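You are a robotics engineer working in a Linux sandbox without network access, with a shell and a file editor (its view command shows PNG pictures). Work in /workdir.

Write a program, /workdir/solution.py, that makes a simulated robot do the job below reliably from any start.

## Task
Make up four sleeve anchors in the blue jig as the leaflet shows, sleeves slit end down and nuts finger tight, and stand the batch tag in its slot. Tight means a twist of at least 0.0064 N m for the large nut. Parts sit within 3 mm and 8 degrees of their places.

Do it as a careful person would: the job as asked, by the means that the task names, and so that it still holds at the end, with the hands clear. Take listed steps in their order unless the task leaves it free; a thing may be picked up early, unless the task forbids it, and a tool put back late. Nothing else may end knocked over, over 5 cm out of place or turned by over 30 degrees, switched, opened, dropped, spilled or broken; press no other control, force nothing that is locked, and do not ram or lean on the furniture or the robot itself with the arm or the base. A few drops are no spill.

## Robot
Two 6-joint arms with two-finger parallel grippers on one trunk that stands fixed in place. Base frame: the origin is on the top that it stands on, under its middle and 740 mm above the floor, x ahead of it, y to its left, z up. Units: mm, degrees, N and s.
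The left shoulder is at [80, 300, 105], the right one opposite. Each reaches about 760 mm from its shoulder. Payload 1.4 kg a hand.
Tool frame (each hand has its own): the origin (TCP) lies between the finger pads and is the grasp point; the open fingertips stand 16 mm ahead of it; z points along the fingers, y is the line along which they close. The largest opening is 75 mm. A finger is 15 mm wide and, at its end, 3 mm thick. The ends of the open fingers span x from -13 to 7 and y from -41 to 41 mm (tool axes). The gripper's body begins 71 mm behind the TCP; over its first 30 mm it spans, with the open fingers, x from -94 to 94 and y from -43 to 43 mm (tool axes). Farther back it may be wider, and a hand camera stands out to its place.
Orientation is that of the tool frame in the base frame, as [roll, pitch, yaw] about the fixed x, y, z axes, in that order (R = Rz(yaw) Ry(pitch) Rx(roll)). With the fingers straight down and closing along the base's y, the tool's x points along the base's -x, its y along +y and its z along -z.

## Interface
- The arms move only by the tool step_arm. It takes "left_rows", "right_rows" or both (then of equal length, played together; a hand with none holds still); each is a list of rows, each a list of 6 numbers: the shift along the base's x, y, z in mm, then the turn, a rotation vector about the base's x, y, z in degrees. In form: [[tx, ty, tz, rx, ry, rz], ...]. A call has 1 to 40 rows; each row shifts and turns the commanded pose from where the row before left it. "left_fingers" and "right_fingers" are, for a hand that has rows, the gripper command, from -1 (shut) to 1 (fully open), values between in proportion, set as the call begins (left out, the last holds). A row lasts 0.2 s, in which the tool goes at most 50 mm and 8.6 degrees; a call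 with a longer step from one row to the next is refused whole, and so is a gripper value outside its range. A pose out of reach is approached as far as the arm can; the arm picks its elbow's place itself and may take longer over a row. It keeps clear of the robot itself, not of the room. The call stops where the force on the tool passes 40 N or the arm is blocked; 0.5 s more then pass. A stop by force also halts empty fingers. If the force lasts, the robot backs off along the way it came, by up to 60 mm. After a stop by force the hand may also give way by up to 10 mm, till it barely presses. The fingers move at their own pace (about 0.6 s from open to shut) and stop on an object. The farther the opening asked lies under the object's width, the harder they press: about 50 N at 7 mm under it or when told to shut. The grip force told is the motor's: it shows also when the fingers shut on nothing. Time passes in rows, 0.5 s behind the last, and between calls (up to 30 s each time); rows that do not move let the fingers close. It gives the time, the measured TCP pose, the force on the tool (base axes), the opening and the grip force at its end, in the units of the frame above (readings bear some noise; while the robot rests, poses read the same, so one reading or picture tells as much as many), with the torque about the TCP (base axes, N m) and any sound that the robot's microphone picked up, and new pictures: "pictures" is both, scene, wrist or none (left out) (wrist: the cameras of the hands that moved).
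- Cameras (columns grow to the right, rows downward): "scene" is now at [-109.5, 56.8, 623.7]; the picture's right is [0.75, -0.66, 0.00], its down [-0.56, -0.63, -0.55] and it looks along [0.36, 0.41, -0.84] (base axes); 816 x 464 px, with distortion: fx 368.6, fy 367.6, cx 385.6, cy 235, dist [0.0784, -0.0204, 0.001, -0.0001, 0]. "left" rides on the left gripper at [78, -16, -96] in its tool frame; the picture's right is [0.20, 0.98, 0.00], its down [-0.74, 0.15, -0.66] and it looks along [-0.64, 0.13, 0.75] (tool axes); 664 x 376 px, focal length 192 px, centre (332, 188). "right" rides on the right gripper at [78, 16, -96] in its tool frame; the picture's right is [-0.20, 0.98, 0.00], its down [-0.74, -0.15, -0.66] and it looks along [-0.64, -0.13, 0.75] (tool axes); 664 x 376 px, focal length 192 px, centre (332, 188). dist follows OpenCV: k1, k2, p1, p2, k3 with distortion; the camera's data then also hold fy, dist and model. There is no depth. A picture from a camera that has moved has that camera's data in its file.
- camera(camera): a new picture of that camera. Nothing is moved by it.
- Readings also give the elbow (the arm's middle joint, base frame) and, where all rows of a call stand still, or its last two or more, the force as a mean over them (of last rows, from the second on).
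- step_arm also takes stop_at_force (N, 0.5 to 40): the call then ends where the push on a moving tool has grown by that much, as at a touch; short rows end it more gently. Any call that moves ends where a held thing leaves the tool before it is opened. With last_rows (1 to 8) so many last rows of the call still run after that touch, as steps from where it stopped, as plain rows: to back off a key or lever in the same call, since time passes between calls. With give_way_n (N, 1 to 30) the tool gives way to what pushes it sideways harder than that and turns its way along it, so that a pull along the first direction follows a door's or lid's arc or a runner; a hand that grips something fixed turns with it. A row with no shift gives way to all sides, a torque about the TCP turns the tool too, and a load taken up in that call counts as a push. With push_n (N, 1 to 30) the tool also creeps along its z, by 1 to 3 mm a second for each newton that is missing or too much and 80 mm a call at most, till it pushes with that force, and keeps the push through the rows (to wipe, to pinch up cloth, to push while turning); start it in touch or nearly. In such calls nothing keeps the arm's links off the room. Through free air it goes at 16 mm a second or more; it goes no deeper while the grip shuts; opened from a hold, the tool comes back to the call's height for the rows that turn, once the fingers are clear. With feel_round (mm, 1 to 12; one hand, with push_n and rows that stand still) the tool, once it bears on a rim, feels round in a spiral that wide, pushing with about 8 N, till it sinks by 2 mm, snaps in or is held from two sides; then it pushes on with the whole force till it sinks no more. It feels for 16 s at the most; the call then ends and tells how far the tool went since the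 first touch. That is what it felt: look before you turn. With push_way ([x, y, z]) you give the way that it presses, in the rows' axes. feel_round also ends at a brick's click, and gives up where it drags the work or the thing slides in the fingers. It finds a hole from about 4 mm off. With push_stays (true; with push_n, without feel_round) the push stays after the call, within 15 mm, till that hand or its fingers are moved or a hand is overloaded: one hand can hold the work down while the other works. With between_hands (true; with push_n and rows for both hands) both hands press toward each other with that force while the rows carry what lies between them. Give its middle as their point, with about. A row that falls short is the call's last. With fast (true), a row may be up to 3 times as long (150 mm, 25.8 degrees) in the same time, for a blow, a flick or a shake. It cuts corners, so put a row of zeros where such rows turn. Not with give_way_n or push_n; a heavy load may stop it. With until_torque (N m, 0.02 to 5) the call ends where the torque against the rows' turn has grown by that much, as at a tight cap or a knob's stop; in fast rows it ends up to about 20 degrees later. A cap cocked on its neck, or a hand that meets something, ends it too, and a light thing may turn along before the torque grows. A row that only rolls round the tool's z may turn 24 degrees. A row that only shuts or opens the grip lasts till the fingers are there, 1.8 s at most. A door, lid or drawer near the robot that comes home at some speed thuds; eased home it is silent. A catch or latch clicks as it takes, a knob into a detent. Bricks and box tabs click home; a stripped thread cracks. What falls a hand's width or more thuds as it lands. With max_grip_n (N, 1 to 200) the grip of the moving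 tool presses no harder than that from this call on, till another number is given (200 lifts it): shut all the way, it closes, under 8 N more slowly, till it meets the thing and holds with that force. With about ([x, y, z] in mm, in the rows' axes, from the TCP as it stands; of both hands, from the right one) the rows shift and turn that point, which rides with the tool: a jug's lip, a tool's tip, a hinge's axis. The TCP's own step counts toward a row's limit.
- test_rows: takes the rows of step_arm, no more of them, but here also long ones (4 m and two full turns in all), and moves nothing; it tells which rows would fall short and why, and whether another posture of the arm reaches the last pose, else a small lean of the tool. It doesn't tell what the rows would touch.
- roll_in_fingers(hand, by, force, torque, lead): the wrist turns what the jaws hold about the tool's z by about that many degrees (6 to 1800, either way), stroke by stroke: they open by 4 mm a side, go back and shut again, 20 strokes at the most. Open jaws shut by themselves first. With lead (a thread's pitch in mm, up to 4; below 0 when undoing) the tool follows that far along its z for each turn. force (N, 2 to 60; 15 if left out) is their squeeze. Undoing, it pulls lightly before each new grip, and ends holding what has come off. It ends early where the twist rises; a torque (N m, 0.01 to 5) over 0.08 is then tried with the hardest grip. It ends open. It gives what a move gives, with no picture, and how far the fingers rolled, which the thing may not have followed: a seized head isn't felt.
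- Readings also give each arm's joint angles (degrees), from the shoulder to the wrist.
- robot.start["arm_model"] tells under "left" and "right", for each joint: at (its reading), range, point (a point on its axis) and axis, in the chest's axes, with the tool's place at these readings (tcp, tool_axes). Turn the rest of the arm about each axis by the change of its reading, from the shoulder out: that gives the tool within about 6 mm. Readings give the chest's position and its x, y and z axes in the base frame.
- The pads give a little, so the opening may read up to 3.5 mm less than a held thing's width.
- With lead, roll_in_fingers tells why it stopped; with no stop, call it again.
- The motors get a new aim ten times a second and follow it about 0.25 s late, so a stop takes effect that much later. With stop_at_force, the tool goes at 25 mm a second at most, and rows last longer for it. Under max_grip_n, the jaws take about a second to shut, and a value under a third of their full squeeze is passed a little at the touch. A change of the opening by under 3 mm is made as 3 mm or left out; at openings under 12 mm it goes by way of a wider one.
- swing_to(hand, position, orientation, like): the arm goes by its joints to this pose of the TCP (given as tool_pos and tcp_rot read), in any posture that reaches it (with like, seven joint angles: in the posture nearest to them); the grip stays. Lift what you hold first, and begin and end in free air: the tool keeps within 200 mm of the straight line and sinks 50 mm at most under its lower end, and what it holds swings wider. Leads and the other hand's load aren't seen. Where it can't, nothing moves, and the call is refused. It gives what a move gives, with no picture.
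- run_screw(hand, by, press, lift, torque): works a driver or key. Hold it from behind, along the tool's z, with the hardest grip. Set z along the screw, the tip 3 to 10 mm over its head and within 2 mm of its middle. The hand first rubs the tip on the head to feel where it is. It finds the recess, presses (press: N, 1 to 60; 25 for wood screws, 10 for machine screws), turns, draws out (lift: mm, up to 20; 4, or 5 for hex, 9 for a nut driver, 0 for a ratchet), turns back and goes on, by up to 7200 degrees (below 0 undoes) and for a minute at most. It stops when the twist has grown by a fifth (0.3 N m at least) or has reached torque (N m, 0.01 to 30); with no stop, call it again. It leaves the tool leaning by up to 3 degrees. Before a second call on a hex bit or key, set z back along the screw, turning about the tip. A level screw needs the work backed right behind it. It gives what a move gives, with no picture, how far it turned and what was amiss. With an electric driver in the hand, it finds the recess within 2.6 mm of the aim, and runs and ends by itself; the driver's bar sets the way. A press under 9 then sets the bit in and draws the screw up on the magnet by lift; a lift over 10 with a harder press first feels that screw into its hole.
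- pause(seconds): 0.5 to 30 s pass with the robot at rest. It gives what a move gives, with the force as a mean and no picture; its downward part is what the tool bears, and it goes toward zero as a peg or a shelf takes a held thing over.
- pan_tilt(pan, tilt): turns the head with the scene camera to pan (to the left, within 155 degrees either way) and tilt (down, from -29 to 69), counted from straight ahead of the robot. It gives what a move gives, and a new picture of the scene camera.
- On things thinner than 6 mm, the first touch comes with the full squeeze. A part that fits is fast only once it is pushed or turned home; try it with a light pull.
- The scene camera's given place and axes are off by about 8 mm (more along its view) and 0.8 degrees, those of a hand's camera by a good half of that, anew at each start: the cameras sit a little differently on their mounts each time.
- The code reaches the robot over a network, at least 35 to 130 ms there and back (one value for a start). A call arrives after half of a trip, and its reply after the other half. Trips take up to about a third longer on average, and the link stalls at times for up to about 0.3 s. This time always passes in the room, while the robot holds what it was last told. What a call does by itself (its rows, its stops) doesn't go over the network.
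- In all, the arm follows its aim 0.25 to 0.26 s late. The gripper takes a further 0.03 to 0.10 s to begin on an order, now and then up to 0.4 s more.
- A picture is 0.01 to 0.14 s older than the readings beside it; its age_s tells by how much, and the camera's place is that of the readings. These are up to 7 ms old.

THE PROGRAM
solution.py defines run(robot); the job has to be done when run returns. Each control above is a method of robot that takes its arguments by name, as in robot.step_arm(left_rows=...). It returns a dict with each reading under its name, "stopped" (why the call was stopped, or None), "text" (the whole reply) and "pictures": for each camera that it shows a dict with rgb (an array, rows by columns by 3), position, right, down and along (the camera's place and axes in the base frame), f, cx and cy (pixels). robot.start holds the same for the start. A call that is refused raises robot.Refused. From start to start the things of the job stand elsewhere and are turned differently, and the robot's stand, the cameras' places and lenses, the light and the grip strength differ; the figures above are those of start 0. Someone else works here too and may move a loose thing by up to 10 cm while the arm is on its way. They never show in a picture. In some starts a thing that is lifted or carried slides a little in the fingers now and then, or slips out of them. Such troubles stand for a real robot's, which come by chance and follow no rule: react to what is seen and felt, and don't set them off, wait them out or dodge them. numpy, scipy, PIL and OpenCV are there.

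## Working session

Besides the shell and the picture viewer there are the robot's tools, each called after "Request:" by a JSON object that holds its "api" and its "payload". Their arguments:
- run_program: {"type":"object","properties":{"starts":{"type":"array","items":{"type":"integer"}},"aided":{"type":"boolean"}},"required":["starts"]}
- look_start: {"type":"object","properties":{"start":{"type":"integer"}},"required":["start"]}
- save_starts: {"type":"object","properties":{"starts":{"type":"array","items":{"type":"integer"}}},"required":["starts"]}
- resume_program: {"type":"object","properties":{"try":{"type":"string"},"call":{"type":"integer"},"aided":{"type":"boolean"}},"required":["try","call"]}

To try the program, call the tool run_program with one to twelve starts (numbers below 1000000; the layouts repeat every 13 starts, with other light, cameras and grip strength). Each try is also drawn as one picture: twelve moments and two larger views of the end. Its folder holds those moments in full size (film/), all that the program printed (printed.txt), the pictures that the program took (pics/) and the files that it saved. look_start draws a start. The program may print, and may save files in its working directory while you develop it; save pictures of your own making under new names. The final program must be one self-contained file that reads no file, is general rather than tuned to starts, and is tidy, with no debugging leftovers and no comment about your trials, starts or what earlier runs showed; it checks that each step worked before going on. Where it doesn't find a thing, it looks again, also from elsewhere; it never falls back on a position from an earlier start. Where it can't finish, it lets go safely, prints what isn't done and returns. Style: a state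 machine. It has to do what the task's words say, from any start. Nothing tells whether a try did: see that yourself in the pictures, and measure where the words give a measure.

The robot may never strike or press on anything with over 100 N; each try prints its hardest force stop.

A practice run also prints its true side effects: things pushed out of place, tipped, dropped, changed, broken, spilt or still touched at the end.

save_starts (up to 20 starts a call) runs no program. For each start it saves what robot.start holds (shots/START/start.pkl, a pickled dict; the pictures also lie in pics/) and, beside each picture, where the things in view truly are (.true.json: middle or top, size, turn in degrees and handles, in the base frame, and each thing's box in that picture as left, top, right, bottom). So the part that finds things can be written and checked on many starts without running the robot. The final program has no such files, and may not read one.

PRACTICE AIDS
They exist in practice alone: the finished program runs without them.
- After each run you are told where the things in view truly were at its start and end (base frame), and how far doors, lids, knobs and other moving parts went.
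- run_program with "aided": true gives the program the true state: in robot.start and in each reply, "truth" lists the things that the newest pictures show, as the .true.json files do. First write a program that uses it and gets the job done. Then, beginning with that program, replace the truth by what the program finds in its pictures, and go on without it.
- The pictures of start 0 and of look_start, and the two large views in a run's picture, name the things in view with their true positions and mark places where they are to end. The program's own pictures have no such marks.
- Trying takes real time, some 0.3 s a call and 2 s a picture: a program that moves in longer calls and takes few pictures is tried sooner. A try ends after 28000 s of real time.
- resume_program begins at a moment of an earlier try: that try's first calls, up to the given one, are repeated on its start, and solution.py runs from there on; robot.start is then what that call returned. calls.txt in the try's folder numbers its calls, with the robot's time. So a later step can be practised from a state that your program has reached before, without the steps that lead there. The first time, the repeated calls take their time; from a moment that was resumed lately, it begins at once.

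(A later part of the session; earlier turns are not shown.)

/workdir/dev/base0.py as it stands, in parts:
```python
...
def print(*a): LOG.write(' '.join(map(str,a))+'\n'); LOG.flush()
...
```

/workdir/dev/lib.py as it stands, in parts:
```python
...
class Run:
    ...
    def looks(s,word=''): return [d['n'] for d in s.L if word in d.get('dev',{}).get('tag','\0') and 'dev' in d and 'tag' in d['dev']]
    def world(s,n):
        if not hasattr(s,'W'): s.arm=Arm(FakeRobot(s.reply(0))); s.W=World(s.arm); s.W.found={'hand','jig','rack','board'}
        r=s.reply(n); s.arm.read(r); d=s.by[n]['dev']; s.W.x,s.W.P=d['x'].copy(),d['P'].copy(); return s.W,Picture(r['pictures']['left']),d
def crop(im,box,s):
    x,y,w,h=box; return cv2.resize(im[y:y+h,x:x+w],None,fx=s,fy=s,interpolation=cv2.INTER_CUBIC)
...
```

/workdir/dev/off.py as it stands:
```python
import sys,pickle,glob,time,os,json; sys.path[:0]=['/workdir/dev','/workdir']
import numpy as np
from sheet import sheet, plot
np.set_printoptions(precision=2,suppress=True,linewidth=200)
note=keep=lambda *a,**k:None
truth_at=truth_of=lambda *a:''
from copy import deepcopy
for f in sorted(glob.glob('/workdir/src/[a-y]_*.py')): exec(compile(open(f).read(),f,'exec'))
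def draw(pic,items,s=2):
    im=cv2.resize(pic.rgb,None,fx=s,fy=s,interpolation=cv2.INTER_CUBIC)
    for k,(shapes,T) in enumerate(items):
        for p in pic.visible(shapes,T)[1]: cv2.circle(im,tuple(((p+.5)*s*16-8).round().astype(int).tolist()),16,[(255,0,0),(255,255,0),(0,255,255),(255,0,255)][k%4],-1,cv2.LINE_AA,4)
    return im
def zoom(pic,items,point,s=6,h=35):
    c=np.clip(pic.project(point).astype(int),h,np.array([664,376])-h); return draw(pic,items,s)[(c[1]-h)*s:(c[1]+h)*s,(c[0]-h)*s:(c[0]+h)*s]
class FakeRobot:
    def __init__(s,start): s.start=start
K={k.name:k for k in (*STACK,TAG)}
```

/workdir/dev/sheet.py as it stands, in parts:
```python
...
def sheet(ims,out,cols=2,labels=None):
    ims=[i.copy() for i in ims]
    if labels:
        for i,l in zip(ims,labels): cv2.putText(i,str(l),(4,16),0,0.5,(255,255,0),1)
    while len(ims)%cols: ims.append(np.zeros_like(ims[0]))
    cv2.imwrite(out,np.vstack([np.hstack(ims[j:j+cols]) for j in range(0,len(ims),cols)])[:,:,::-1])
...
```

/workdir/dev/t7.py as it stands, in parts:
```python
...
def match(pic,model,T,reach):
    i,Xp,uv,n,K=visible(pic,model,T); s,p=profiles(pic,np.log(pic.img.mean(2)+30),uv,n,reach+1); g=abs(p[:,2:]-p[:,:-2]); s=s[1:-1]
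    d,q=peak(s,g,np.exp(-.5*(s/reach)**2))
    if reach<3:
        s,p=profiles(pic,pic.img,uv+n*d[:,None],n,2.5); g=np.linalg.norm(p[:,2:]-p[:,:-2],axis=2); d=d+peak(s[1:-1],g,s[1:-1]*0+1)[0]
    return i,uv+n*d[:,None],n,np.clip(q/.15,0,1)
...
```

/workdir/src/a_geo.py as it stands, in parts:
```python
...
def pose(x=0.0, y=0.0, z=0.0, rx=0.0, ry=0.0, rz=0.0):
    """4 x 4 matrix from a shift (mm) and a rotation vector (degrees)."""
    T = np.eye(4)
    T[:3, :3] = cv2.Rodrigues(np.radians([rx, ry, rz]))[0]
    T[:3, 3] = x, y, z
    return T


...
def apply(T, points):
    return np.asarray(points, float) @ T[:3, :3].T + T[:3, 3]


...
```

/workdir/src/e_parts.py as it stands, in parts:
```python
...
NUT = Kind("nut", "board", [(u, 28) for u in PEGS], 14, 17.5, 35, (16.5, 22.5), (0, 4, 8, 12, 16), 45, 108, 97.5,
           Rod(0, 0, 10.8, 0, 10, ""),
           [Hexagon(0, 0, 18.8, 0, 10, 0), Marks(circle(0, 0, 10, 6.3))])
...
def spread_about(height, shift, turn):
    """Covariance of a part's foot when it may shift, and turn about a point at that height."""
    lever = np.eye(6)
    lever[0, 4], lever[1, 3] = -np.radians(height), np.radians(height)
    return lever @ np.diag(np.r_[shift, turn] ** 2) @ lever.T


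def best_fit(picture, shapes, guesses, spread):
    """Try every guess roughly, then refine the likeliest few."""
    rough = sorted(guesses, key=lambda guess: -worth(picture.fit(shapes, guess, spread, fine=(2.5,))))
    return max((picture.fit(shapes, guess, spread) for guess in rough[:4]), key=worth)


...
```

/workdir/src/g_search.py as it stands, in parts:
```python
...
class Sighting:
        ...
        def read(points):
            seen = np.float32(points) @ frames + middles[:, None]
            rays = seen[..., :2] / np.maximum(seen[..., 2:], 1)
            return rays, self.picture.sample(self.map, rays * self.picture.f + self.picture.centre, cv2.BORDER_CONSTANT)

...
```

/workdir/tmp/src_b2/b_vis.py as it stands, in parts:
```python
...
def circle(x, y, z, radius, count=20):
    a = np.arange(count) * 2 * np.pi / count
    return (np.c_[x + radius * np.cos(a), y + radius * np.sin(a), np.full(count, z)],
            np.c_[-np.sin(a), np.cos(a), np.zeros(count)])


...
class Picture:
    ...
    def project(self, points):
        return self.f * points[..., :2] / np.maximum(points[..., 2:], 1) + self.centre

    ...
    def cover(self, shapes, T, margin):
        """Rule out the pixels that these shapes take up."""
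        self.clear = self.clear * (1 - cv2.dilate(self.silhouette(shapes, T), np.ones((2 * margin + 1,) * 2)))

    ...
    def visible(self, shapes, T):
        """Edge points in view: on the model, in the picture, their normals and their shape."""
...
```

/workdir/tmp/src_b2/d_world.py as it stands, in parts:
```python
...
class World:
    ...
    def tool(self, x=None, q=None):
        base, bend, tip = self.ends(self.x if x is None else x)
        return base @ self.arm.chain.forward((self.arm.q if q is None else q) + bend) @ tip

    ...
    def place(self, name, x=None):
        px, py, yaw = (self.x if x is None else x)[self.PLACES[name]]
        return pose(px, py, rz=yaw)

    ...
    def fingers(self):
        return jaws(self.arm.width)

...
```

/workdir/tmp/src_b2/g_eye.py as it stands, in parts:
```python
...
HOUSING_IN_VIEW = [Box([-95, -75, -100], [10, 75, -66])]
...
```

Request:
{"api": "run_program", "payload": {"starts": [39,43,49,55,57,59], "aided": true}}

```text
start 39: the program ran to its end; ended at 839 s after 372 calls; force stops 0; side effects: none; picture: runs/028_start39/film.png
truly, at the start (base frame, mm): long anchor bolt middle [305.0, 93.0, 58.0], turned 114.0 degrees; long slit sleeve middle [329.0, 38.0, 46.0], turned 124.0 degrees; large washer middle [297.0, 581.0, 24.0], turned 92.0 degrees; long anchor bolt middle [254.0, 70.0, 58.0], turned 114.0 degrees; long slit sleeve middle [278.0, 15.0, 46.0], turned 89.0 degrees; large washer middle [241.0, 578.0, 24.0], turned 92.0 degrees; long anchor bolt middle [203.0, 47.0, 58.0], turned 114.0 degrees; long slit sleeve middle [227.0, -8.0, 46.0], turned 149.0 degrees; large washer middle [185.0, 576.0, 24.0], turned 92.0 degrees; long anchor bolt middle [151.0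, 24.0, 58.0], turned 114.0 degrees; long slit sleeve middle [176.0, -31.0, 46.0], turned 114.0 degrees; large washer middle [129.0, 574.0, 24.0], turned 92.0 degrees; batch tag middle [70.0, 599.0, 42.0], turned 92.0 degrees; large nut middle [295.0, 637.0, 19.0], turned 92.0 degrees; large nut middle [239.0, 634.0, 19.0], turned 105.0 degrees; large nut middle [183.0, 632.0, 19.0], turned 118.0 degrees
truly, at the end (base frame, mm): long anchor bolt middle [305.0, 93.0, 58.0], turned 114.0 degrees; long slit sleeve middle [329.0, 38.0, 46.0], turned 124.0 degrees; large washer middle [297.0, 581.0, 24.0], turned 92.0 degrees; long anchor bolt middle [215.0, 282.0, 58.0], turned -136.0 degrees; long slit sleeve middle [278.0, 15.0, 46.0], turned 90.0 degrees; long anchor bolt middle [158.0, 335.0, 26.0], turned -90.0 degrees; long slit sleeve middle [412.0, 405.0, 8.0], turned -165.0 degrees; large washer middle [185.0, 576.0, 24.0], turned 92.0 degrees; long anchor bolt middle [209.0, 342.0, 59.0], turned 159.0 degrees; long slit sleeve middle [226.0, 339.0, 72.0], turned 155.0 degrees; large washer middle [129.0, 574.0, 24.0], turned 92.0 degrees; batch tag middle [70.0, 599.0, 42.0], turned 92.0 degrees; large nut middle [295.0, 637.0, 19.0], turned 92.0 degrees; large nut middle [239.0, 634.0, 19.0], turned 105.0 degrees; large nut middle [183.0, 632.0, 19.0], turned 118.0 degrees; large nut middle [127.0, 630.0, 19.0], turned 131.0 degrees
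Stopping: the bolt is out of reach.
Stopping: a sleeve has gone astray and was not found.
Stopping: a sleeve has gone astray and was not found.
Not done: the sleeve at 28 mm along the jig.
Not done: the sleeve at -28 mm along the jig.
Not done: the washer at 28 mm along the jig.
Not done: the washer at -28 mm along the jig.
Not done: the nut at 28 mm along the jig.
Not done: the nut at -28 mm along the jig.
Not done: the tag at 151 mm along the jig.

start 43: the program ran to its end; ended at 1484 s after 1447 calls; force stops 0; side effects: none; picture: runs/028_start43/film.png
truly, at the start (base frame, mm): long anchor bolt middle [317.0, -90.0, 58.0], turned 81.0 degrees; long slit sleeve middle [308.0, -149.0, 46.0], turned 91.0 degrees; large washer middle [293.0, 465.0, 24.0], turned 89.0 degrees; long anchor bolt middle [262.0, -81.0, 58.0], turned 81.0 degrees; long slit sleeve middle [252.0, -140.0, 46.0], turned 56.0 degrees; long anchor bolt middle [207.0, -71.0, 58.0], turned 81.0 degrees; long slit sleeve middle [197.0, -131.0, 46.0], turned 116.0 degrees; large washer middle [181.0, 468.0, 24.0], turned 89.0 degrees; long anchor bolt middle [152.0, -62.0, 58.0], turned 81.0 degrees; long slit sleeve middle [142.0, -122.0, 46.0], turned 81.0 degrees; large washer middle [125.0, 469.0, 24.0], turned 89.0 degrees; batch tag middle [68.0, 499.0, 42.0], turned 89.0 degrees; large nut middle [294.0, 521.0, 19.0], turned 89.0 degrees; large nut middle [238.0, 523.0, 19.0], turned 102.0 degrees; large nut middle [182.0, 524.0, 19.0], turned 115.0 degrees; large nut middle [126.0, 525.0, 19.0], turned 128.0 degrees
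truly, at the end (base frame, mm): long anchor bolt middle [317.0, -90.0, 58.0], turned 81.0 degrees; long slit sleeve middle [308.0, -149.0, 46.0], turned 91.0 degrees; large washer middle [293.0, 465.0, 24.0], turned 89.0 degrees; long slit sleeve middle [165.0, 132.0, 57.0], turned 105.0 degrees; large washer middle [165.0, 132.0, 96.0], turned -18.0 degrees; long anchor bolt middle [290.0, 428.0, 7.0], turned 96.0 degrees; long slit sleeve middle [165.0, 188.0, 57.0], turned 180.0 degrees; large washer middle [53.0, 78.0, 11.0], turned -145.0 degrees; long slit sleeve middle [105.0, -173.0, 8.0], turned -146.0 degrees; large washer middle [165.0, 188.0, 96.0], turned 20.0 degrees; large nut middle [165.0, 132.0, 112.0], turned -122.0 degrees; large nut middle [165.0, 188.0, 112.0], turned -112.0 degrees; large nut middle [125.0, 529.0, 19.0], turned 128.0 degrees; drilled bolt holder middle [229.0, -106.0, 17.0], turned 81.0 degrees; red box middle [165.0, -430.0, 21.0], turned -176.0 degrees; nut and washer holder middle [188.0, 496.0, 14.0], turned 89.0 degrees
Stopping: the bolt is out of reach.
Stopping: the sleeve is out of reach.
Stopping: a washer has gone astray and was not found.
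Stopping: the nut is out of reach.
Stopping: the nut is out of reach.
Stopping: the tag could not be fitted.
Stopping: no tag is left.
Not done: the tag at 151 mm along the jig.

start 49: the program ran to its end; ended at 1658 s after 843 calls; force stops 0; side effects: none; picture: runs/028_start49/film.png
truly, at the start (base frame, mm): long anchor bolt middle [318.0, 127.0, 58.0], turned 87.0 degrees; long slit sleeve middle [315.0, 67.0, 46.0], turned 97.0 degrees; large washer middle [314.0, 673.0, 24.0], turned 116.0 degrees; long anchor bolt middle [262.0, 130.0, 58.0], turned 87.0 degrees; long slit sleeve middle [259.0, 70.0, 46.0], turned 62.0 degrees; large washer middle [263.0, 648.0, 24.0], turned 116.0 degrees; long anchor bolt middle [206.0, 133.0, 58.0], turned 87.0 degrees; long slit sleeve middle [203.0, 74.0, 46.0], turned 122.0 degrees; large washer middle [213.0, 624.0, 24.0], turned 116.0 degrees; long anchor bolt middle [150.0, 137.0, 58.0], turned 87.0 degrees; long slit sleeve middle [147.0, 77.0, 46.0], turned 87.0 degrees; large washer middle [163.0, 599.0, 24.0], turned 116.0 degrees; batch tag middle [98.0, 599.0, 42.0], turned 116.0 degrees; large nut middle [289.0, 723.0, 19.0], turned 116.0 degrees; large nut middle [239.0, 699.0, 19.0], turned 129.0 degrees; large nut middle [189.0, 674.0, 19.0], turned 142.0 degrees
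truly, at the end (base frame, mm): long anchor bolt middle [318.0, 127.0, 58.0], turned 87.0 degrees; long slit sleeve middle [315.0, 67.0, 46.0], turned 97.0 degrees; large washer middle [313.0, 673.0, 24.0], turned 116.0 degrees; long anchor bolt middle [262.0, 130.0, 58.0], turned 87.0 degrees; long slit sleeve middle [259.0, 70.0, 46.0], turned 62.0 degrees; long anchor bolt middle [215.0, 282.0, 58.0], turned 168.0 degrees; long slit sleeve middle [215.0, 282.0, 57.0], turned -134.0 degrees; large washer middle [214.0, 282.0, 96.0], turned 46.0 degrees; long slit sleeve middle [215.0, 338.0, 57.0], turned 173.0 degrees; large washer middle [215.0, 338.0, 96.0], turned 59.0 degrees; batch tag middle [98.0, 599.0, 42.0], turned 116.0 degrees; large nut middle [239.0, 698.0, 19.0], turned 129.0 degrees; large nut middle [188.0, 674.0, 19.0], turned 142.0 degrees; large nut middle [215.0, 338.0, 112.0], turned 11.0 degrees; red box middle [215.0, -280.0, 21.0], turned -176.0 degrees; counter tray right front ear middle [307.0, -474.0, 2.0], turned to 0.0 degrees (shut 90.0, open 0.0)
truly, parts that move: counter tray right front ear turns from 90 (shut) to 0 (open) degrees: 0 at the start, 0 to 0 on the way, 0 at the end
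Stopping: the nut could not be fitted.
Stopping: the nut could not be fitted.
Not done: the nut at -28 mm along the jig.
Not done: the tag at 151 mm along the jig.

start 55: the program ran to its end; ended at 1081 s after 540 calls; force stops 0; side effects: batch bolt on the floor; picture: runs/028_start55/film.png
truly, at the start (base frame, mm): long anchor bolt middle [270.0, 123.0, 58.0], turned 84.0 degrees; long slit sleeve middle [264.0, 64.0, 46.0], turned 94.0 degrees; large washer middle [295.0, 560.0, 24.0], turned 87.0 degrees; long anchor bolt middle [215.0, 129.0, 58.0], turned 84.0 degrees; long slit sleeve middle [208.0, 69.0, 46.0], turned 59.0 degrees; large washer middle [239.0, 563.0, 24.0], turned 87.0 degrees; long anchor bolt middle [159.0, 135.0, 58.0], turned 84.0 degrees; long slit sleeve middle [153.0, 75.0, 46.0], turned 119.0 degrees; large washer middle [183.0, 566.0, 24.0], turned 87.0 degrees; long anchor bolt middle [103.0, 141.0, 58.0], turned 84.0 degrees; long slit sleeve middle [97.0, 81.0, 46.0], turned 84.0 degrees; large washer middle [127.0, 568.0, 24.0], turned 87.0 degrees; batch tag middle [70.0, 599.0, 42.0], turned 87.0 degrees; large nut middle [297.0, 616.0, 19.0], turned 87.0 degrees; large nut middle [241.0, 619.0, 19.0], turned 100.0 degrees; large nut middle [185.0, 622.0, 19.0], turned 113.0 degrees
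truly, at the end (base frame, mm): long slit sleeve middle [264.0, 63.0, 46.0], turned 94.0 degrees; large washer middle [294.0, 560.0, 24.0], turned 87.0 degrees; long anchor bolt middle [245.0, 155.0, 7.0], turned -100.0 degrees; long slit sleeve middle [208.0, 69.0, 46.0], turned 59.0 degrees; large washer middle [238.0, 563.0, 24.0], turned 87.0 degrees; long slit sleeve middle [214.0, 282.0, 57.0], turned -148.0 degrees; large washer middle [215.0, 282.0, 96.0], turned -47.0 degrees; long slit sleeve middle [215.0, 338.0, 57.0], turned 130.0 degrees; large washer middle [215.0, 338.0, 96.0], turned 35.0 degrees; batch tag middle [71.0, 599.0, 42.0], turned 87.0 degrees; large nut middle [297.0, 616.0, 19.0], turned 87.0 degrees; large nut middle [215.0, 282.0, 112.0], turned -53.0 degrees; large nut middle [190.0, 628.0, 24.0], turned 147.0 degrees; large nut middle [215.0, 338.0, 112.0], turned 14.0 degrees; red box middle [215.0, -280.0, 21.0], turned -176.0 degrees; counter tray right front ear middle [307.0, -474.0, 2.0], turned to 0.0 degrees (shut 90.0, open 0.0)
truly, parts that move: counter tray right front ear turns from 90 (shut) to 0 (open) degrees: 0 at the start, 0 to 0 on the way, 0 at the end
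Stopping: a bolt has gone astray and was not found.
Stopping: the bolt is out of reach.
Stopping: a nut has gone astray and was not found.
Stopping: a tag has gone astray and was not found.
Stopping: no tag is left.
Not done: the tag at 151 mm along the jig.

start 57: the program ran to its end; ended at 1737 s after 1078 calls; force stops 0; side effects: none; picture: runs/028_start57/film.png
truly, at the start (base frame, mm): long anchor bolt middle [358.0, 35.0, 58.0], turned 96.0 degrees; long slit sleeve middle [364.0, -25.0, 46.0], turned 106.0 degrees; large washer middle [253.0, 547.0, 24.0], turned 101.0 degrees; long anchor bolt middle [302.0, 29.0, 58.0], turned 96.0 degrees; long slit sleeve middle [308.0, -30.0, 46.0], turned 71.0 degrees; large washer middle [198.0, 536.0, 24.0], turned 101.0 degrees; long anchor bolt middle [246.0, 24.0, 58.0], turned 96.0 degrees; long slit sleeve middle [252.0, -36.0, 46.0], turned 131.0 degrees; large washer middle [143.0, 526.0, 24.0], turned 101.0 degrees; long anchor bolt middle [191.0, 18.0, 58.0], turned 96.0 degrees; long slit sleeve middle [197.0, -42.0, 46.0], turned 96.0 degrees; large washer middle [88.0, 515.0, 24.0], turned 101.0 degrees; batch tag middle [26.0, 531.0, 42.0], turned 101.0 degrees; large nut middle [242.0, 602.0, 19.0], turned 101.0 degrees; large nut middle [187.0, 591.0, 19.0], turned 114.0 degrees; large nut middle [132.0, 580.0, 19.0], turned 127.0 degrees
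truly, at the end (base frame, mm): long anchor bolt middle [358.0, 35.0, 58.0], turned 96.0 degrees; long slit sleeve middle [363.0, -25.0, 46.0], turned 103.0 degrees; large washer middle [253.0, 547.0, 24.0], turned 101.0 degrees; long anchor bolt middle [302.0, 29.0, 58.0], turned 96.0 degrees; long slit sleeve middle [215.0, 282.0, 57.0], turned -25.0 degrees; large washer middle [215.0, 281.0, 96.0], turned 35.0 degrees; long anchor bolt middle [215.0, 282.0, 58.0], turned -1.0 degrees; long slit sleeve middle [215.0, 338.0, 57.0], turned 159.0 degrees; large washer middle [215.0, 337.0, 96.0], turned 35.0 degrees; long anchor bolt middle [215.0, 338.0, 58.0], turned 71.0 degrees; long slit sleeve middle [149.0, 336.0, 8.0], turned 87.0 degrees; large nut middle [215.0, 282.0, 112.0], turned 54.0 degrees; large nut middle [215.0, 338.0, 112.0], turned -47.0 degrees; large nut middle [75.0, 553.0, 19.0], turned -154.0 degrees; red box middle [215.0, -280.0, 21.0], turned -176.0 degrees; counter tray right front ear middle [307.0, -474.0, 2.0], turned to 0.0 degrees (shut 90.0, open 0.0)
truly, parts that move: counter tray right front ear turns from 90 (shut) to 0 (open) degrees: 0 at the start, 0 to 0 on the way, 0 at the end
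Stopping: the sleeve is out of reach.
Stopping: the washer is out of reach.
Stopping: a nut has gone astray and was not found.

start 59: the program ran to its end; ended at 1088 s after 570 calls; force stops 0; side effects: none; picture: runs/028_start59/film.png
truly, at the start (base frame, mm): long anchor bolt middle [289.0, 32.0, 58.0], turned 87.0 degrees; long slit sleeve middle [286.0, -28.0, 46.0], turned 97.0 degrees; large washer middle [284.0, 590.0, 24.0], turned 111.0 degrees; long anchor bolt middle [233.0, 35.0, 58.0], turned 87.0 degrees; long slit sleeve middle [231.0, -25.0, 46.0], turned 62.0 degrees; large washer middle [231.0, 570.0, 24.0], turned 111.0 degrees; long anchor bolt middle [177.0, 37.0, 58.0], turned 87.0 degrees; long slit sleeve middle [175.0, -23.0, 46.0], turned 122.0 degrees; large washer middle [179.0, 549.0, 24.0], turned 111.0 degrees; long anchor bolt middle [121.0, 40.0, 58.0], turned 87.0 degrees; long slit sleeve middle [119.0, -20.0, 46.0], turned 87.0 degrees; large washer middle [127.0, 529.0, 24.0], turned 111.0 degrees; batch tag middle [63.0, 534.0, 42.0], turned 111.0 degrees; large nut middle [263.0, 642.0, 19.0], turned 111.0 degrees; large nut middle [211.0, 622.0, 19.0], turned 124.0 degrees; large nut middle [159.0, 602.0, 19.0], turned 137.0 degrees
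truly, at the end (base frame, mm): long anchor bolt middle [289.0, 32.0, 58.0], turned 87.0 degrees; long slit sleeve middle [286.0, -28.0, 46.0], turned 97.0 degrees; large washer middle [283.0, 591.0, 24.0], turned 112.0 degrees; long slit sleeve middle [215.0, 282.0, 57.0], turned 158.0 degrees; large washer middle [215.0, 282.0, 96.0], turned 50.0 degrees; long anchor bolt middle [195.0, -3.0, 40.0], turned 27.0 degrees; long slit sleeve middle [215.0, 338.0, 57.0], turned 151.0 degrees; large washer middle [173.0, 545.0, 24.0], turned 117.0 degrees; long slit sleeve middle [115.0, 15.0, 42.0], turned 4.0 degrees; large washer middle [215.0, 339.0, 96.0], turned 69.0 degrees; batch tag middle [19.0, 528.0, 8.0], turned 122.0 degrees; large nut middle [262.0, 643.0, 19.0], turned 112.0 degrees; large nut middle [210.0, 622.0, 19.0], turned 125.0 degrees; large nut middle [215.0, 282.0, 112.0], turned -6.0 degrees; large nut middle [215.0, 338.0, 112.0], turned 13.0 degrees; red box middle [215.0, -280.0, 21.0], turned -176.0 degrees
Stopping: the bolt is out of reach.
Stopping: the sleeve is out of reach.
Stopping: a washer has gone astray and was not found.
Stopping: a tag has gone astray and was not found.
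Stopping: no tag is left.
Not done: the tag at 151 mm along the jig.
```

```bash
cd /workdir && cat > dev/ep.py <<'E'
# one line per deliberate-drop episode
import sys,re
for d in sys.argv[1:]:
    print('==',d); L=open(d+'/dev.txt').read().replace('np.float64','').split('\n'); ep=None; eps=[]
    for l in L:
        w=l.split()
        if l.startswith('DROP '): ep=[re.sub(r'\s+',' ',l)]; eps.append(ep); continue
        if ep is None or not w: continue
        if w[0]=='likeliest': ep.append('lk%s'%w[-1])
        elif w[0]=='examine': m=re.match(r'\s+examine \[(.*?)\] axis \[(.*?)\].*support (\S+)',l); ep.append('ex(%s|z%s|s%s)'%(','.join('%.0f'%float(v) for v in m[1].split()),m[2].split()[2],m[3]))
        elif w[0]=='truth' and w[1]!='[]': ep.append('T'+''.join(w[1:]).replace('.0',''))
        elif w[0]=='grip': ep.append('grip%s%s'%(w[2],w[3][0]))
        elif w[0]=='lay': ep.append('LAY'+w[2])
        elif w[0] in('GIVEUP','STOPPED','DROPPED'): ep.append(l[:45])
        elif w[0] in('BAD','FELL','REFIT','HOP'): ep.append(w[0])
        elif w[0]=='locate': ep.append('loc'+w[1][:4])
        elif w[0]=='inspect': ep.append('ins'+w[1][:4])
        elif w[0]=='seated': ep.append('seat%.0f/%s'%(float(w[1]),w[2]))
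        elif w[0]=='CHOOSE': ep.append('|')
    for e in eps: print(' ',' '.join(e)[:int(__import__('os').environ.get('W',420))])
E
python3 dev/ep.py runs/028_*
```

```text
== runs/028_start39
  DROP bolt jig [200.01 337.36 59.88] DROPPED None ins0.07 ins0.13 ins0.09 lk1.36 ex(150,333,27|z0.42|s0.59) T[([164,335,28],-91,65)] GIVEUP the bolt is out of reach | grip20j seat9/8 ins0.70 | grip20j
  DROP bolt lift [239. 70.24 95.1 ] DROPPED None lk1.27 ex(202,28,41|z-0.|s0.18) lk1.18 ex(250,46,69|z0.86|s0.35) T[([263,48,70],125,31)] grip28j loc0.66 loc0.58 seat8/8 ins0.76 | grip20j
  DROP sleeve jig [202.44 335.87 135.31] DROPPED None ins0.33 ins0.16 ins0.20 FELL | grip20j BAD lk1.14 ex(271,19,41|z-0.|s0.25) T[([278,15,46],90,0)] lk0.83 ex(262,98,70|z0.68|s0.18) lk1.23 ex(271,19,41|z0.|s0.15) T[([278,15,46],90,0)] lk0.40 ex(583,277,44|z1.|s0.03) lk0.26 lk0.41 ex(161,545,22|z0.|s0.09) GIVEUP a sleeve has gone astray and was not f | grip20j seat35/19 ins0.25 ins0.17 ins0.20 FELL | grip20j BAD lk1.1
== runs/028_start43
  DROP bolt way [189.27 127.15 71.71] DROPPED None lk1.59 ex(189,129,56|z1.|s0.42) T[([200,126,50],143,0)] grip20j loc0.52 loc0.43 seat10/8 ins0.87 | grip20j
  DROP bolt way [189.64 28.05 93.18] DROPPED None lk0.68 ex(298,-73,41|z0.|s0.07) lk0.68 ex(200,-89,57|z-0.39|s0.10) lk0.67 ex(278,432,7|z-0.01|s0.50) T[([290,428,7],96,91)] GIVEUP the bolt is out of reach | grip20j seat9/8 ins0.68 | grip20j
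  DROP sleeve lift [ 132.23 -117.97 60.91] DROPPED None lk1.67 ex(98,-173,9|z0.|s0.53) T[([105,-173,8],-146,90)] GIVEUP the sleeve is out of reach | grip20j seat20/19 ins0.82 | grip20j
  DROP sleeve lift [ 244.14 -137.37 67.4 ] DROPPED None FELL | grip20j seat20/19 ins0.73 | grip8j
  DROP washer jig [154.95 190.98 134.69] DROPPED None ins0.32 ins0.43 ins0.35 lk1.90 STOPPED out of reach lk1.83 ex(228,322,1|z1.|s0.60) T[([242,319,1],103,180)] grip0j loc0.79 loc0.67 seat96/95 ins0.68 | grip8j
  DROP washer jig [154.26 137.86 132.33] DROPPED None ins0.32 ins0.31 ins0.30 lk0.77 ex(75,-212,1|z1.|s0.02) lk1.20 ex(305,-105,37|z0.92|s0.13) lk0.71 ex(101,-179,5|z0.82|s0.07) lk0.89 ex(366,-126,1|z1.|s0.00) lk0.26 lk0.42 ex(216,470,15|z1.|s0.18) T[([237,467,24],89,0)] GIVEUP a washer has gone astray and was not f | grip8j seat95/95 ins0.71 | grip0j loc0.74 grip0j loc0.71 loc0.60
  DROP nut lift [111.34 531.66 124.81] DROPPED None lk1.64 ex(109,531,19|z1.|s0.31) T[([125,529,19],128,0)] GIVEUP the nut is out of reach | grip0j loc0.00 lk1.69 ex(148,503,19|z1.|s0.55) T[([163,500,19],115,0),([125,529,19],128,0)] grip0j loc0.74 grip0j loc0.76 loc0.62 ins0.62 | grip0j loc0.68 grip0j loc0.70 loc0.65
  DROP nut lift [223.52 528.41 117.96] DROPPED None lk1.02 ex(109,531,19|z1.|s0.30) T[([124,529,19],128,0)] GIVEUP the nut is out of reach | grip0j loc0.64 grip0j loc0.72 loc0.63 ins0.64 | grip-20j
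  DROP tag way [120.83 460.16 48.91] DROPPED None lk1.41 STOPPED out of reach lk1.41 STOPPED out of reach lk1.42 STOPPED out of reach lk1.46 STOPPED out of reach lk1.40 STOPPED out of reach GIVEUP the tag could not be fitted | GIVEUP no tag is left
== runs/028_start49
  DROP bolt jig [222.59 337.67 62.57] DROPPED None ins0.11 ins0.67 | grip20j
  DROP bolt lift [210.85 133.02 77.25] DROPPED None lk0.89 ex(221,115,71|z0.91|s0.23) T[([262,130,58],87,0),([216,117,71],88,25)] grip24j loc0.48 loc0.49 seat9/8 ins0.50 | grip20j
  DROP sleeve lift [151.3 75.88 75.92] DROPPED None lk1.66 ex(155,55,42|z-0.|s0.64) T[([149,57,42],14,90)] LAY90 loc0.51 loc0.55 lk2.42 ex(310,300,9|z-0.|s0.74) T[([304,303,8],175,90)] grip62r loc0.41 loc0.44 HOP HOP seat8/8 | grip20j seat20/19 ins0.53 | grip20j
  DROP sleeve lift [207.63 71.39 107.94] DROPPED None FELL | grip20j seat20/19 ins0.52 | grip8j
  DROP washer lift [169.7 596.23 70.08] DROPPED None FELL | grip8j seat95/95 ins0.68 | grip8j
  DROP washer lift [222.68 619.19 95.98] DROPPED None FELL | grip8j seat95/95 ins0.62 | grip0j loc0.44 lk0.78 ex(146,648,19|z1.|s0.48) grip0j loc0.50 grip0j loc0.51 loc0.43 lk0.88 ex(146,648,19|z1.|s0.47) grip0j loc0.46 grip0j loc0.48 loc0.49
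  DROP nut lift [147.38 645.92 102.59] DROPPED None lk0.69 ex(145,643,19|z1.|s0.42) grip0j loc0.48 grip0j loc0.50 loc0.42 lk0.89 ex(146,643,19|z1.|s0.40) grip0j loc0.49 grip0j loc0.48 loc0.42 lk0.85 ex(145,644,19|z1.|s0.39) grip0j loc0.51 grip0j loc0.55 loc0.51 ins0.54 | grip0j loc0.49 grip0j loc0.39 lk1.14 ex(197,672,19|z1.|s0.53) T[([188,674,19],142,0)] grip0j loc0.41 lk1.34 ex(197,672,19|z1.|s0.54) T[([188,674,19],1
== runs/028_start55
  DROP bolt way [265.17 286.78 77.62] DROPPED None lk0.81 ex(275,104,41|z-0.|s0.08) T[([270,123,58],84,0)] lk0.40 lk0.30 lk0.34 lk0.42 ex(165,110,41|z0.|s0.15) T[([159,135,58],84,0)] lk0.33 GIVEUP a bolt has gone astray and was not fou | grip20j seat9/8 ins0.71 | grip20j
  DROP bolt way [267.85 209.9 91.46] DROPPED None lk1.50 ex(258,157,8|z0.|s0.37) T[([245,155,7],-100,91)] GIVEUP the bolt is out of reach | grip20j seat9/8 ins0.79 | grip20j
  DROP sleeve jig [226.38 340.52 133.61] DROPPED None ins0.62 | grip20j
  DROP sleeve lift [168.92 77.4 103.15] DROPPED None FELL | grip20j seat20/19 ins0.66 | grip8j
  DROP washer lift [135.68 570.8 77.57] DROPPED None FELL | grip8j HOP seat93/95 ins0.79 | grip8j
  DROP washer way [298.86 333.73 137.48] DROPPED None lk2.29 ex(298,334,2|z1.|s0.73) T[([286,331,1],28,0)] grip0j loc0.82 loc0.65 seat96/95 ins0.71 | grip0j loc0.67 grip0j loc0.64 loc0.57
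  DROP nut way [231.56 547.88 121.75] DROPPED None lk1.94 ex(228,545,20|z1.|s0.41) grip0j loc0.76 grip0j loc0.77 loc0.65 ins0.66 | grip0j loc0.60 grip0j loc0.60 loc0.54
  DROP nut lift [193.91 622.58 98.85] DROPPED None lk0.31 lk0.77 ex(211,619,28|z1.|s0.02) T[([190,628,24],147,90)] lk0.42 ex(244,611,19|z1.|s0.04) T[([190,628,24],147,90)] lk0.46 ex(299,554,19|z1.|s0.06) lk0.19 lk0.67 ex(272,102,43|z0.74|s0.21) GIVEUP a nut has gone astray and was not foun | grip0j loc0.57 grip0j loc0.74 loc0.59 ins0.64 | STOPPED stopped in row 6 (left hand): the hel | grip0j
  DROP tag lift [ 79.47 600.47 89.54] DROPPED None lk-0.00 lk0.00 lk0.43 ex(83,599,42|z1.|s0.14) T[([71,599,42],87,3)] lk-0.00 lk0.00 lk0.02 GIVEUP a tag has gone astray and was not foun | GIVEUP no tag is left
== runs/028_start57
  DROP bolt lift [192.64 21.21 103.81] DROPPED None FELL | grip20j seat9/8 ins0.29 ins0.18 ins0.12 lk1.09 ex(221,334,61|z0.99|s0.41) T[([220,333,59],127,9)] grip20j loc0.81 loc0.61 seat10/8 ins0.70 | grip20j
  DROP bolt way [284.32 123.6 106.12] DROPPED None lk1.26 ex(327,13,79|z0.65|s0.10) lk1.78 ex(210,149,7|z-0.01|s0.67) T[([207,149,7],68,91)] LAY-90 loc0.59 loc0.62 lk1.93 ex(310,301,8|z-0.|s0.59) T[([309,300,7],-7,91)] grip57j loc0.50 loc0.58 HOP HOP HOP seat10/8 ins0.76 | grip20j
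  DROP sleeve jig [214.54 338.81 132.29] DROPPED None ins0.23 ins0.19 ins0.26 lk2.10 ex(152,336,8|z-0.|s0.56) T[([149,336,8],87,90)] GIVEUP the sleeve is out of reach | grip20j seat20/19 ins0.62 | grip20j
  DROP sleeve way [336.34 54.17 139.49] DROPPED None lk0.44 ex(330,102,8|z-0.|s0.77) T[([329,102,8],6,90)] LAY-60 loc0.67 loc0.66 lk2.34 ex(311,303,9|z-0.|s0.69) T[([310,302,8],-5,90)] grip62r loc0.49 loc0.57 HOP HOP seat8/8 | grip20j seat20/19 ins0.55 | grip8j
  DROP washer way [169.82 489.94 128.51] DROPPED None lk1.60 ex(169,488,2|z1.|s0.65) T[([167,488,1],82,0)] GIVEUP the washer is out of reach | grip8j HOP HOP HOP HOP HOP HOP HOP HOP HOP seat91/95 ins0.74 | grip8j
  DROP washer lift [199.87 537.1 112.39] DROPPED None FELL | grip8j seat95/95 ins0.69 | grip0j loc0.53 grip0j loc0.49 loc0.44
  DROP nut lift [ 78.46 570.53 108.02] DROPPED None lk1.57 ex(75,554,19|z1.|s0.25) grip0j loc0.60 grip0j loc0.44 lk1.50 ex(76,553,20|z1.|s0.26) lk0.90 ex(170,487,5|z1.|s0.29) lk0.58 ex(168,334,16|z0.28|s0.03) lk0.91 ex(233,523,21|z0.8|s0.08) lk0.32 lk1.07 ex(361,-24,39|z1.|s0.06) GIVEUP a nut has gone astray and was not foun | grip0j loc0.51 grip0j loc0.40 lk1.63 ex(134,581,19|z1.|s0.49) T[([132,580,19],127,0)] grip0j 
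  DROP nut lift [187.12 591.7 66.13] DROPPED None lk1.17 ex(177,570,19|z1.|s0.53) T[([175,568,19],-176,180)] grip0j loc0.49 grip0j loc0.49 loc0.52 ins0.60 | grip0j
  DROP tag jig [207.98 464.32 49.28] DROPPED None ins0.44 ins0.46 ins0.46 ins0.59 REFIT grip-20j loc0.71 loc0.81 seat14/9 ins0.92 ins0.78 ins0.76 ins0.69 REFIT grip-20j loc0.61 loc0.52 seat18/9 ins0.81 ins0.77 ins0.85 ins0.92 REFIT grip-20j loc0.80 loc0.86 seat7/9 ins0.89 |
== runs/028_start59
  DROP bolt way [228.58 116.51 107.4 ] DROPPED None lk1.40 ex(156,130,7|z-0.01|s0.60) T[([146,133,7],33,91)] LAY-90 loc0.70 loc0.73 lk1.45 ex(305,302,7|z-0.|s0.52) T[([295,302,7],-5,91)] grip62j loc0.52 loc0.53 seat10/8 ins0.78 | grip20j
  DROP bolt lift [185.36 37.29 89.29] DROPPED None lk1.24 ex(208,-5,40|z0.|s0.31) T[([199,-2,40],29,90)] GIVEUP the bolt is out of reach | grip20j seat8/8 ins0.75 | grip20j
  DROP sleeve lift [126.24 -19.04 117.55] DROPPED None lk1.69 ex(200,7,41|z-0.|s0.35) T[([230,-25,46],62,0),([174,-22,46],122,0)] GIVEUP the sleeve is out of reach | grip20j seat20/19 ins0.68 | grip20j
  DROP sleeve lift [238.1 -27.93 127.63] DROPPED None FELL | grip20j seat20/19 ins0.69 | grip8j
  DROP washer jig [223.99 337.57 132.85] DROPPED None ins0.74 | grip8j
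  DROP washer lift [192.69 550.4 103.17] DROPPED None lk1.09 ex(292,588,15|z1.|s0.13) T[([283,590,24],111,0)] lk0.62 ex(289,588,15|z1.|s0.08) T[([283,590,24],111,0)] lk0.35 lk0.58 ex(235,569,15|z1.|s0.14) T[([231,570,24],111,0)] lk0.26 lk1.40 ex(288,-34,36|z1.|s0.06) GIVEUP a washer has gone astray and was not f | grip8j seat95/95 ins0.78 | grip0j loc0.68 grip0j loc0.71 loc0.63
  DROP nut lift [118.52 578.01 95.02] DROPPED None lk1.39 ex(118,576,20|z1.|s0.27) grip0j loc0.73 grip0j loc0.74 loc0.68 ins0.67 | grip0j loc0.58 grip0j loc0.57 loc0.65
  DROP nut lift [171.13 599.12 73.64] DROPPED None lk1.51 ex(170,599,19|z1.|s0.51) T[([157,599,19],141,0)] grip0j loc0.63 grip0j loc0.67 loc0.66 ins0.63 | grip0j
  DROP tag lift [ 74.78 533.44 108.02] DROPPED None lk1.16 ex(30,529,10|z0.19|s0.19) T[([19,528,8],122,103)] lk-0.00 lk0.40 ex(47,541,10|z0.18|s0.05) lk0.12 lk0.00 lk0.01 GIVEUP a tag has gone astray and was not foun | GIVEUP no tag is left
```

```bash
cd /workdir && grep -B1 "locate" runs/028_start49/dev.txt | grep -v "^--" | sed 's/np.float64//g; s/  */ /g' | cut -c1-170 | tail -52 | head -40; cat dev/view.py; cat dev/lib.py
```

```text
 [542] nut around: h89 board 64/160 shift [ 0.04 -0.04 -0.27]
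 locate 0.51/73 [ 0.1 0.41 -0.01 -0.01 -0.01 10.24] ('TRUTH', [188.0, 674.0, 19.0], 142.0, 0)
 [566] nut above: h92 board 80/151 shift [ 0.18 -0.02 -0.74]
 locate 0.49/76 [ 0.06 0.04 0.03 -0.01 0.01 -4.91] ('TRUTH', [188.0, 674.0, 19.0], 142.0, 0)
 [569] nut above: h92 board 82/150 shift [-0.2 0.05 -0.24]
 locate 0.39/77 [ 0.44 0.29 -0. -0.01 0.02 5.16] ('TRUTH', [188.0, 674.0, 19.0], 142.0, 0)
 [582] nut above: h90 board 81/148 shift [-0.29 0.45 -0.56]
 locate 0.41/77 [ 0.34 -0.11 0.04 -0.01 -0. 0.01] ('TRUTH', [188.0, 674.0, 19.0], 142.0, 0)
 [595] nut above: h91 board 80/150 shift [-0.27 0.44 -0.66]
 locate 0.39/77 [ 0.4 -0.35 0.04 -0.01 -0. -4.89] ('TRUTH', [188.0, 674.0, 19.0], 142.0, 0)
 [608] nut above: h90 board 81/151 shift [-0.28 0.41 -0.49]
 locate 0.43/76 [ 0.41 -0.27 0.02 -0.01 0.01 -4.85] ('TRUTH', [188.0, 674.0, 19.0], 142.0, 0)
 [621] nut above: h91 board 80/151 shift [-0.18 0.33 -0.57]
 locate 0.40/77 [-0. 0.54 -0.02 -0. 0. 5.16] ('TRUTH', [188.0, 674.0, 19.0], 142.0, 0)
 [634] nut above: h91 board 80/151 shift [-0.28 0.41 -0.54]
 locate 0.40/77 [-0.02 0.49 -0. -0. -0. 5.39] ('TRUTH', [188.0, 674.0, 19.0], 142.0, 0)
 [647] nut above: h90 board 81/150 shift [-0.31 0.45 -0.33]
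 locate 0.43/77 [ 0.43 -0.42 0.02 -0. 0.01 -4.95] ('TRUTH', [188.0, 674.0, 19.0], 142.0, 0)
 [660] nut above: h91 board 80/151 shift [-0.25 0.46 -0.46]
 locate 0.40/76 [ 0.58 -0.33 0.03 -0.01 0.01 -4.84] ('TRUTH', [188.0, 674.0, 19.0], 142.0, 0)
 [673] nut above: h92 board 81/152 shift [-0.32 0.44 -0.38]
 locate 0.51/75 [-0.03 0.34 0.01 -0. -0.01 -5.27] ('TRUTH', [188.0, 674.0, 19.0], 142.0, 0)
 [676] nut above: h90 board 79/150 shift [-0.13 0.04 -0.2 ]
 locate 0.48/77 [-0.28 0.15 -0.02 -0. 0.01 4.96] ('TRUTH', [188.0, 674.0, 19.0], 142.0, 0)
 [680] nut around: h90 board 73/140 shift [ 0.28 -0.19 -0.1 ]
 locate 0.43/76 [-0.18 0.2 -0.05 -0.01 0.01 4.67] ('TRUTH', [188.0, 674.0, 19.0], 142.0, 0)
 [693] nut above: h90 board 82/152 shift [-0.31 0.51 -0.25]
 locate 0.41/76 [ 0.52 -0.28 0.04 -0.01 0.01 -4.91] ('TRUTH', [188.0, 674.0, 19.0], 142.0, 0)
 [706] nut above: h91 board 81/152 shift [-0.23 0.43 -0.37]
 locate 0.41/77 [ 0.02 0.42 -0.01 0. 0. 5.11] ('TRUTH', [188.0, 674.0, 19.0], 142.0, 0)
 [711] nut above: h84 board 84/180 shift [ 0.14 -0.15 -0.68]
 locate 0.41/76 [ 0.18 0.74 0.13 -0.03 0.01 -10.15] ('TRUTH', [239.0, 698.0, 19.0], 129.0, 0)
 [724] nut above: h90 board 79/152 shift [-0.27 0.44 -0.45]
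 locate 0.40/77 [ 0.3 -0.54 0.03 -0. -0. -0.26] ('TRUTH', [188.0, 674.0, 19.0], 142.0, 0)
 [737] nut above: h91 board 79/133 shift [-0.36 0.37 -0.58]
 locate 0.38/76 [ 0.41 -0.18 0.03 0. -0. -5.13] ('TRUTH', [239.0, 698.0, 19.0], 129.0, 0)
 [750] nut above: h91 board 81/133 shift [-0.28 0.27 -0.55]
 locate 0.37/76 [ 0.56 -0.29 0.03 -0. 0. -5.03] ('TRUTH', [239.0, 698.0, 19.0], 129.0, 0)
 [763] nut above: h90 board 81/151 shift [-0.22 0.39 -0.28]
 locate 0.41/76 [ 0.75 -0.53 0.04 -0.01 0.01 -4.88] ('TRUTH', [188.0, 674.0, 19.0], 142.0, 0)
exec(open('/workdir/dev/lib.py').read())
if 1:
    R=Run(sys.argv[1]); ns=eval(sys.argv[2]) if sys.argv[2][0] in '[r' else R.looks(sys.argv[2]); box=eval(sys.argv[3]) if len(sys.argv)>3 else (0,0,664,376); s=float(sys.argv[4]) if len(sys.argv)>4 else 1
    ims=[crop(R.reply(n)['pictures']['left']['rgb'],box,s) for n in ns]
    sheet(ims,'/workdir/tmp/a.png',max(1,int(1600/ims[0].shape[1])),[f"{n} {R.by[n].get('dev',{}).get('tag','')}" for n in ns])
exec(open('/workdir/dev/off.py').read())
from PIL import Image
class Run:
    def __init__(s,name):
        s.dir=sorted(glob.glob(f'/workdir/runs/{name}*'))[0]; s.L=pickle.load(open(s.dir+'/log.pkl','rb')); s.by={d['n']:d for d in s.L}
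        s.files={}
        for cam in ('left','scene','right'):
            for n,f in zip([d['n'] for d in s.L if cam in d['reply']['pictures']],sorted(glob.glob(f'{s.dir}/pics/*_{cam}.png'),key=lambda f:int(f.split('/')[-1].split('_')[0]))): s.files[n,cam]=f
    def reply(s,n):
        r=dict(s.by[n]['reply']); r['pictures']={k:dict(v,rgb=np.array(Image.open(s.files[n,k]).convert('RGB'))) for k,v in r['pictures'].items()}; return r
    def looks(s,word=''): return [d['n'] for d in s.L if word in d.get('dev',{}).get('tag','\0') and 'dev' in d and 'tag' in d['dev']]
    def world(s,n):
        if not hasattr(s,'W'): s.arm=Arm(FakeRobot(s.reply(0))); s.W=World(s.arm); s.W.found={'hand','jig','rack','board'}
        r=s.reply(n); s.arm.read(r); d=s.by[n]['dev']; s.W.x,s.W.P=d['x'].copy(),d['P'].copy(); return s.W,Picture(r['pictures']['left']),d
def crop(im,box,s):
    x,y,w,h=box; return cv2.resize(im[y:y+h,x:x+w],None,fx=s,fy=s,interpolation=cv2.INTER_CUBIC)
def series(name):
    R=Run(name); arm=Arm(FakeRobot(R.L[0]['reply'])); T=arm.reading.copy(); C=[arm.q];Q=[arm.q];N=[0];F=[0]
    for e in R.L[1:]:
        if e['call']=='test_rows': continue
        if e['call']!='step_arm' or 'reach' in e['reply']['text'] or e['reply']['stopped']: break
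        for r in e['kw']['left_rows']:
            p=T[:3,3]+r[:3]; T=pose(0,0,0,*r[3:])@T; T[:3,3]=p
        arm.read(e['reply']); C.append(arm.chain.inverse(T,arm.q)); Q.append(arm.q); N.append(len(e['kw']['left_rows'])); F.append(e['reply']['left_ft_force'][2])
    return map(np.array,(C,Q,N,F))
```

```bash
cd /workdir && cat dev/off.py; cat > dev/t34.py <<'E'
exec(open('/workdir/dev/lib.py').read())
ims=[];lab=[]
for name,ns in (('028_start49',[542,569,582,673,680,711]),('028_start57',None),('028_start59',None)):
    R=Run(name); ns=ns or R.looks('nut above')[:3]
    for n in ns:
        W,pic,d=R.world(n); pic.cover(W.fingers()+HOUSING_IN_VIEW,W.view('hand',W.x),1)
        view=W.view('board',W.x); tool=inv(W.place('board'))@W.tool(); p=tool[:3,3]
        gs=[view@pose(p[0]+dx,p[1]+dy,14,rz=a) for a in range(0,60,5) for dx in (-3,0,3) for dy in (-3,0,3)]
        f=best_fit(pic,NUT.outline,gs,spread_about(0,(1.5,1.5,.6),(.4,.4,2)))
        c=pic.project(apply(f.pose,[0,0,5])).astype(int); box=(c[0]-24,c[1]-24,48,48); im=crop(pic.rgb,box,8); im2=im.copy()
        X,uv,nn,o=pic.visible(NUT.outline,f.pose)
        for u in uv: cv2.circle(im2,tuple(((u-box[:2]+.5)*8).astype(int)),2,(255,0,0),-1)
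        ims+= [im2]; lab+=[f'{name[-2:]} {n} {f.score:.2f}']
sheet(ims,'/workdir/tmp/a.png',4,lab)
E
python3 dev/t34.py
```

```text
import sys,pickle,glob,time,os,json; sys.path[:0]=['/workdir/dev','/workdir']
import numpy as np
from sheet import sheet, plot
np.set_printoptions(precision=2,suppress=True,linewidth=200)
note=keep=lambda *a,**k:None
truth_at=truth_of=lambda *a:''
from copy import deepcopy
for f in sorted(glob.glob('/workdir/src/[a-y]_*.py')): exec(compile(open(f).read(),f,'exec'))
def draw(pic,items,s=2):
    im=cv2.resize(pic.rgb,None,fx=s,fy=s,interpolation=cv2.INTER_CUBIC)
    for k,(shapes,T) in enumerate(items):
        for p in pic.visible(shapes,T)[1]: cv2.circle(im,tuple(((p+.5)*s*16-8).round().astype(int).tolist()),16,[(255,0,0),(255,255,0),(0,255,255),(255,0,255)][k%4],-1,cv2.LINE_AA,4)
    return im
def zoom(pic,items,point,s=6,h=35):
    c=np.clip(pic.project(point).astype(int),h,np.array([664,376])-h); return draw(pic,items,s)[(c[1]-h)*s:(c[1]+h)*s,(c[0]-h)*s:(c[0]+h)*s]
class FakeRobot:
    def __init__(s,start): s.start=start
K={k.name:k for k in (*STACK,TAG)}
```

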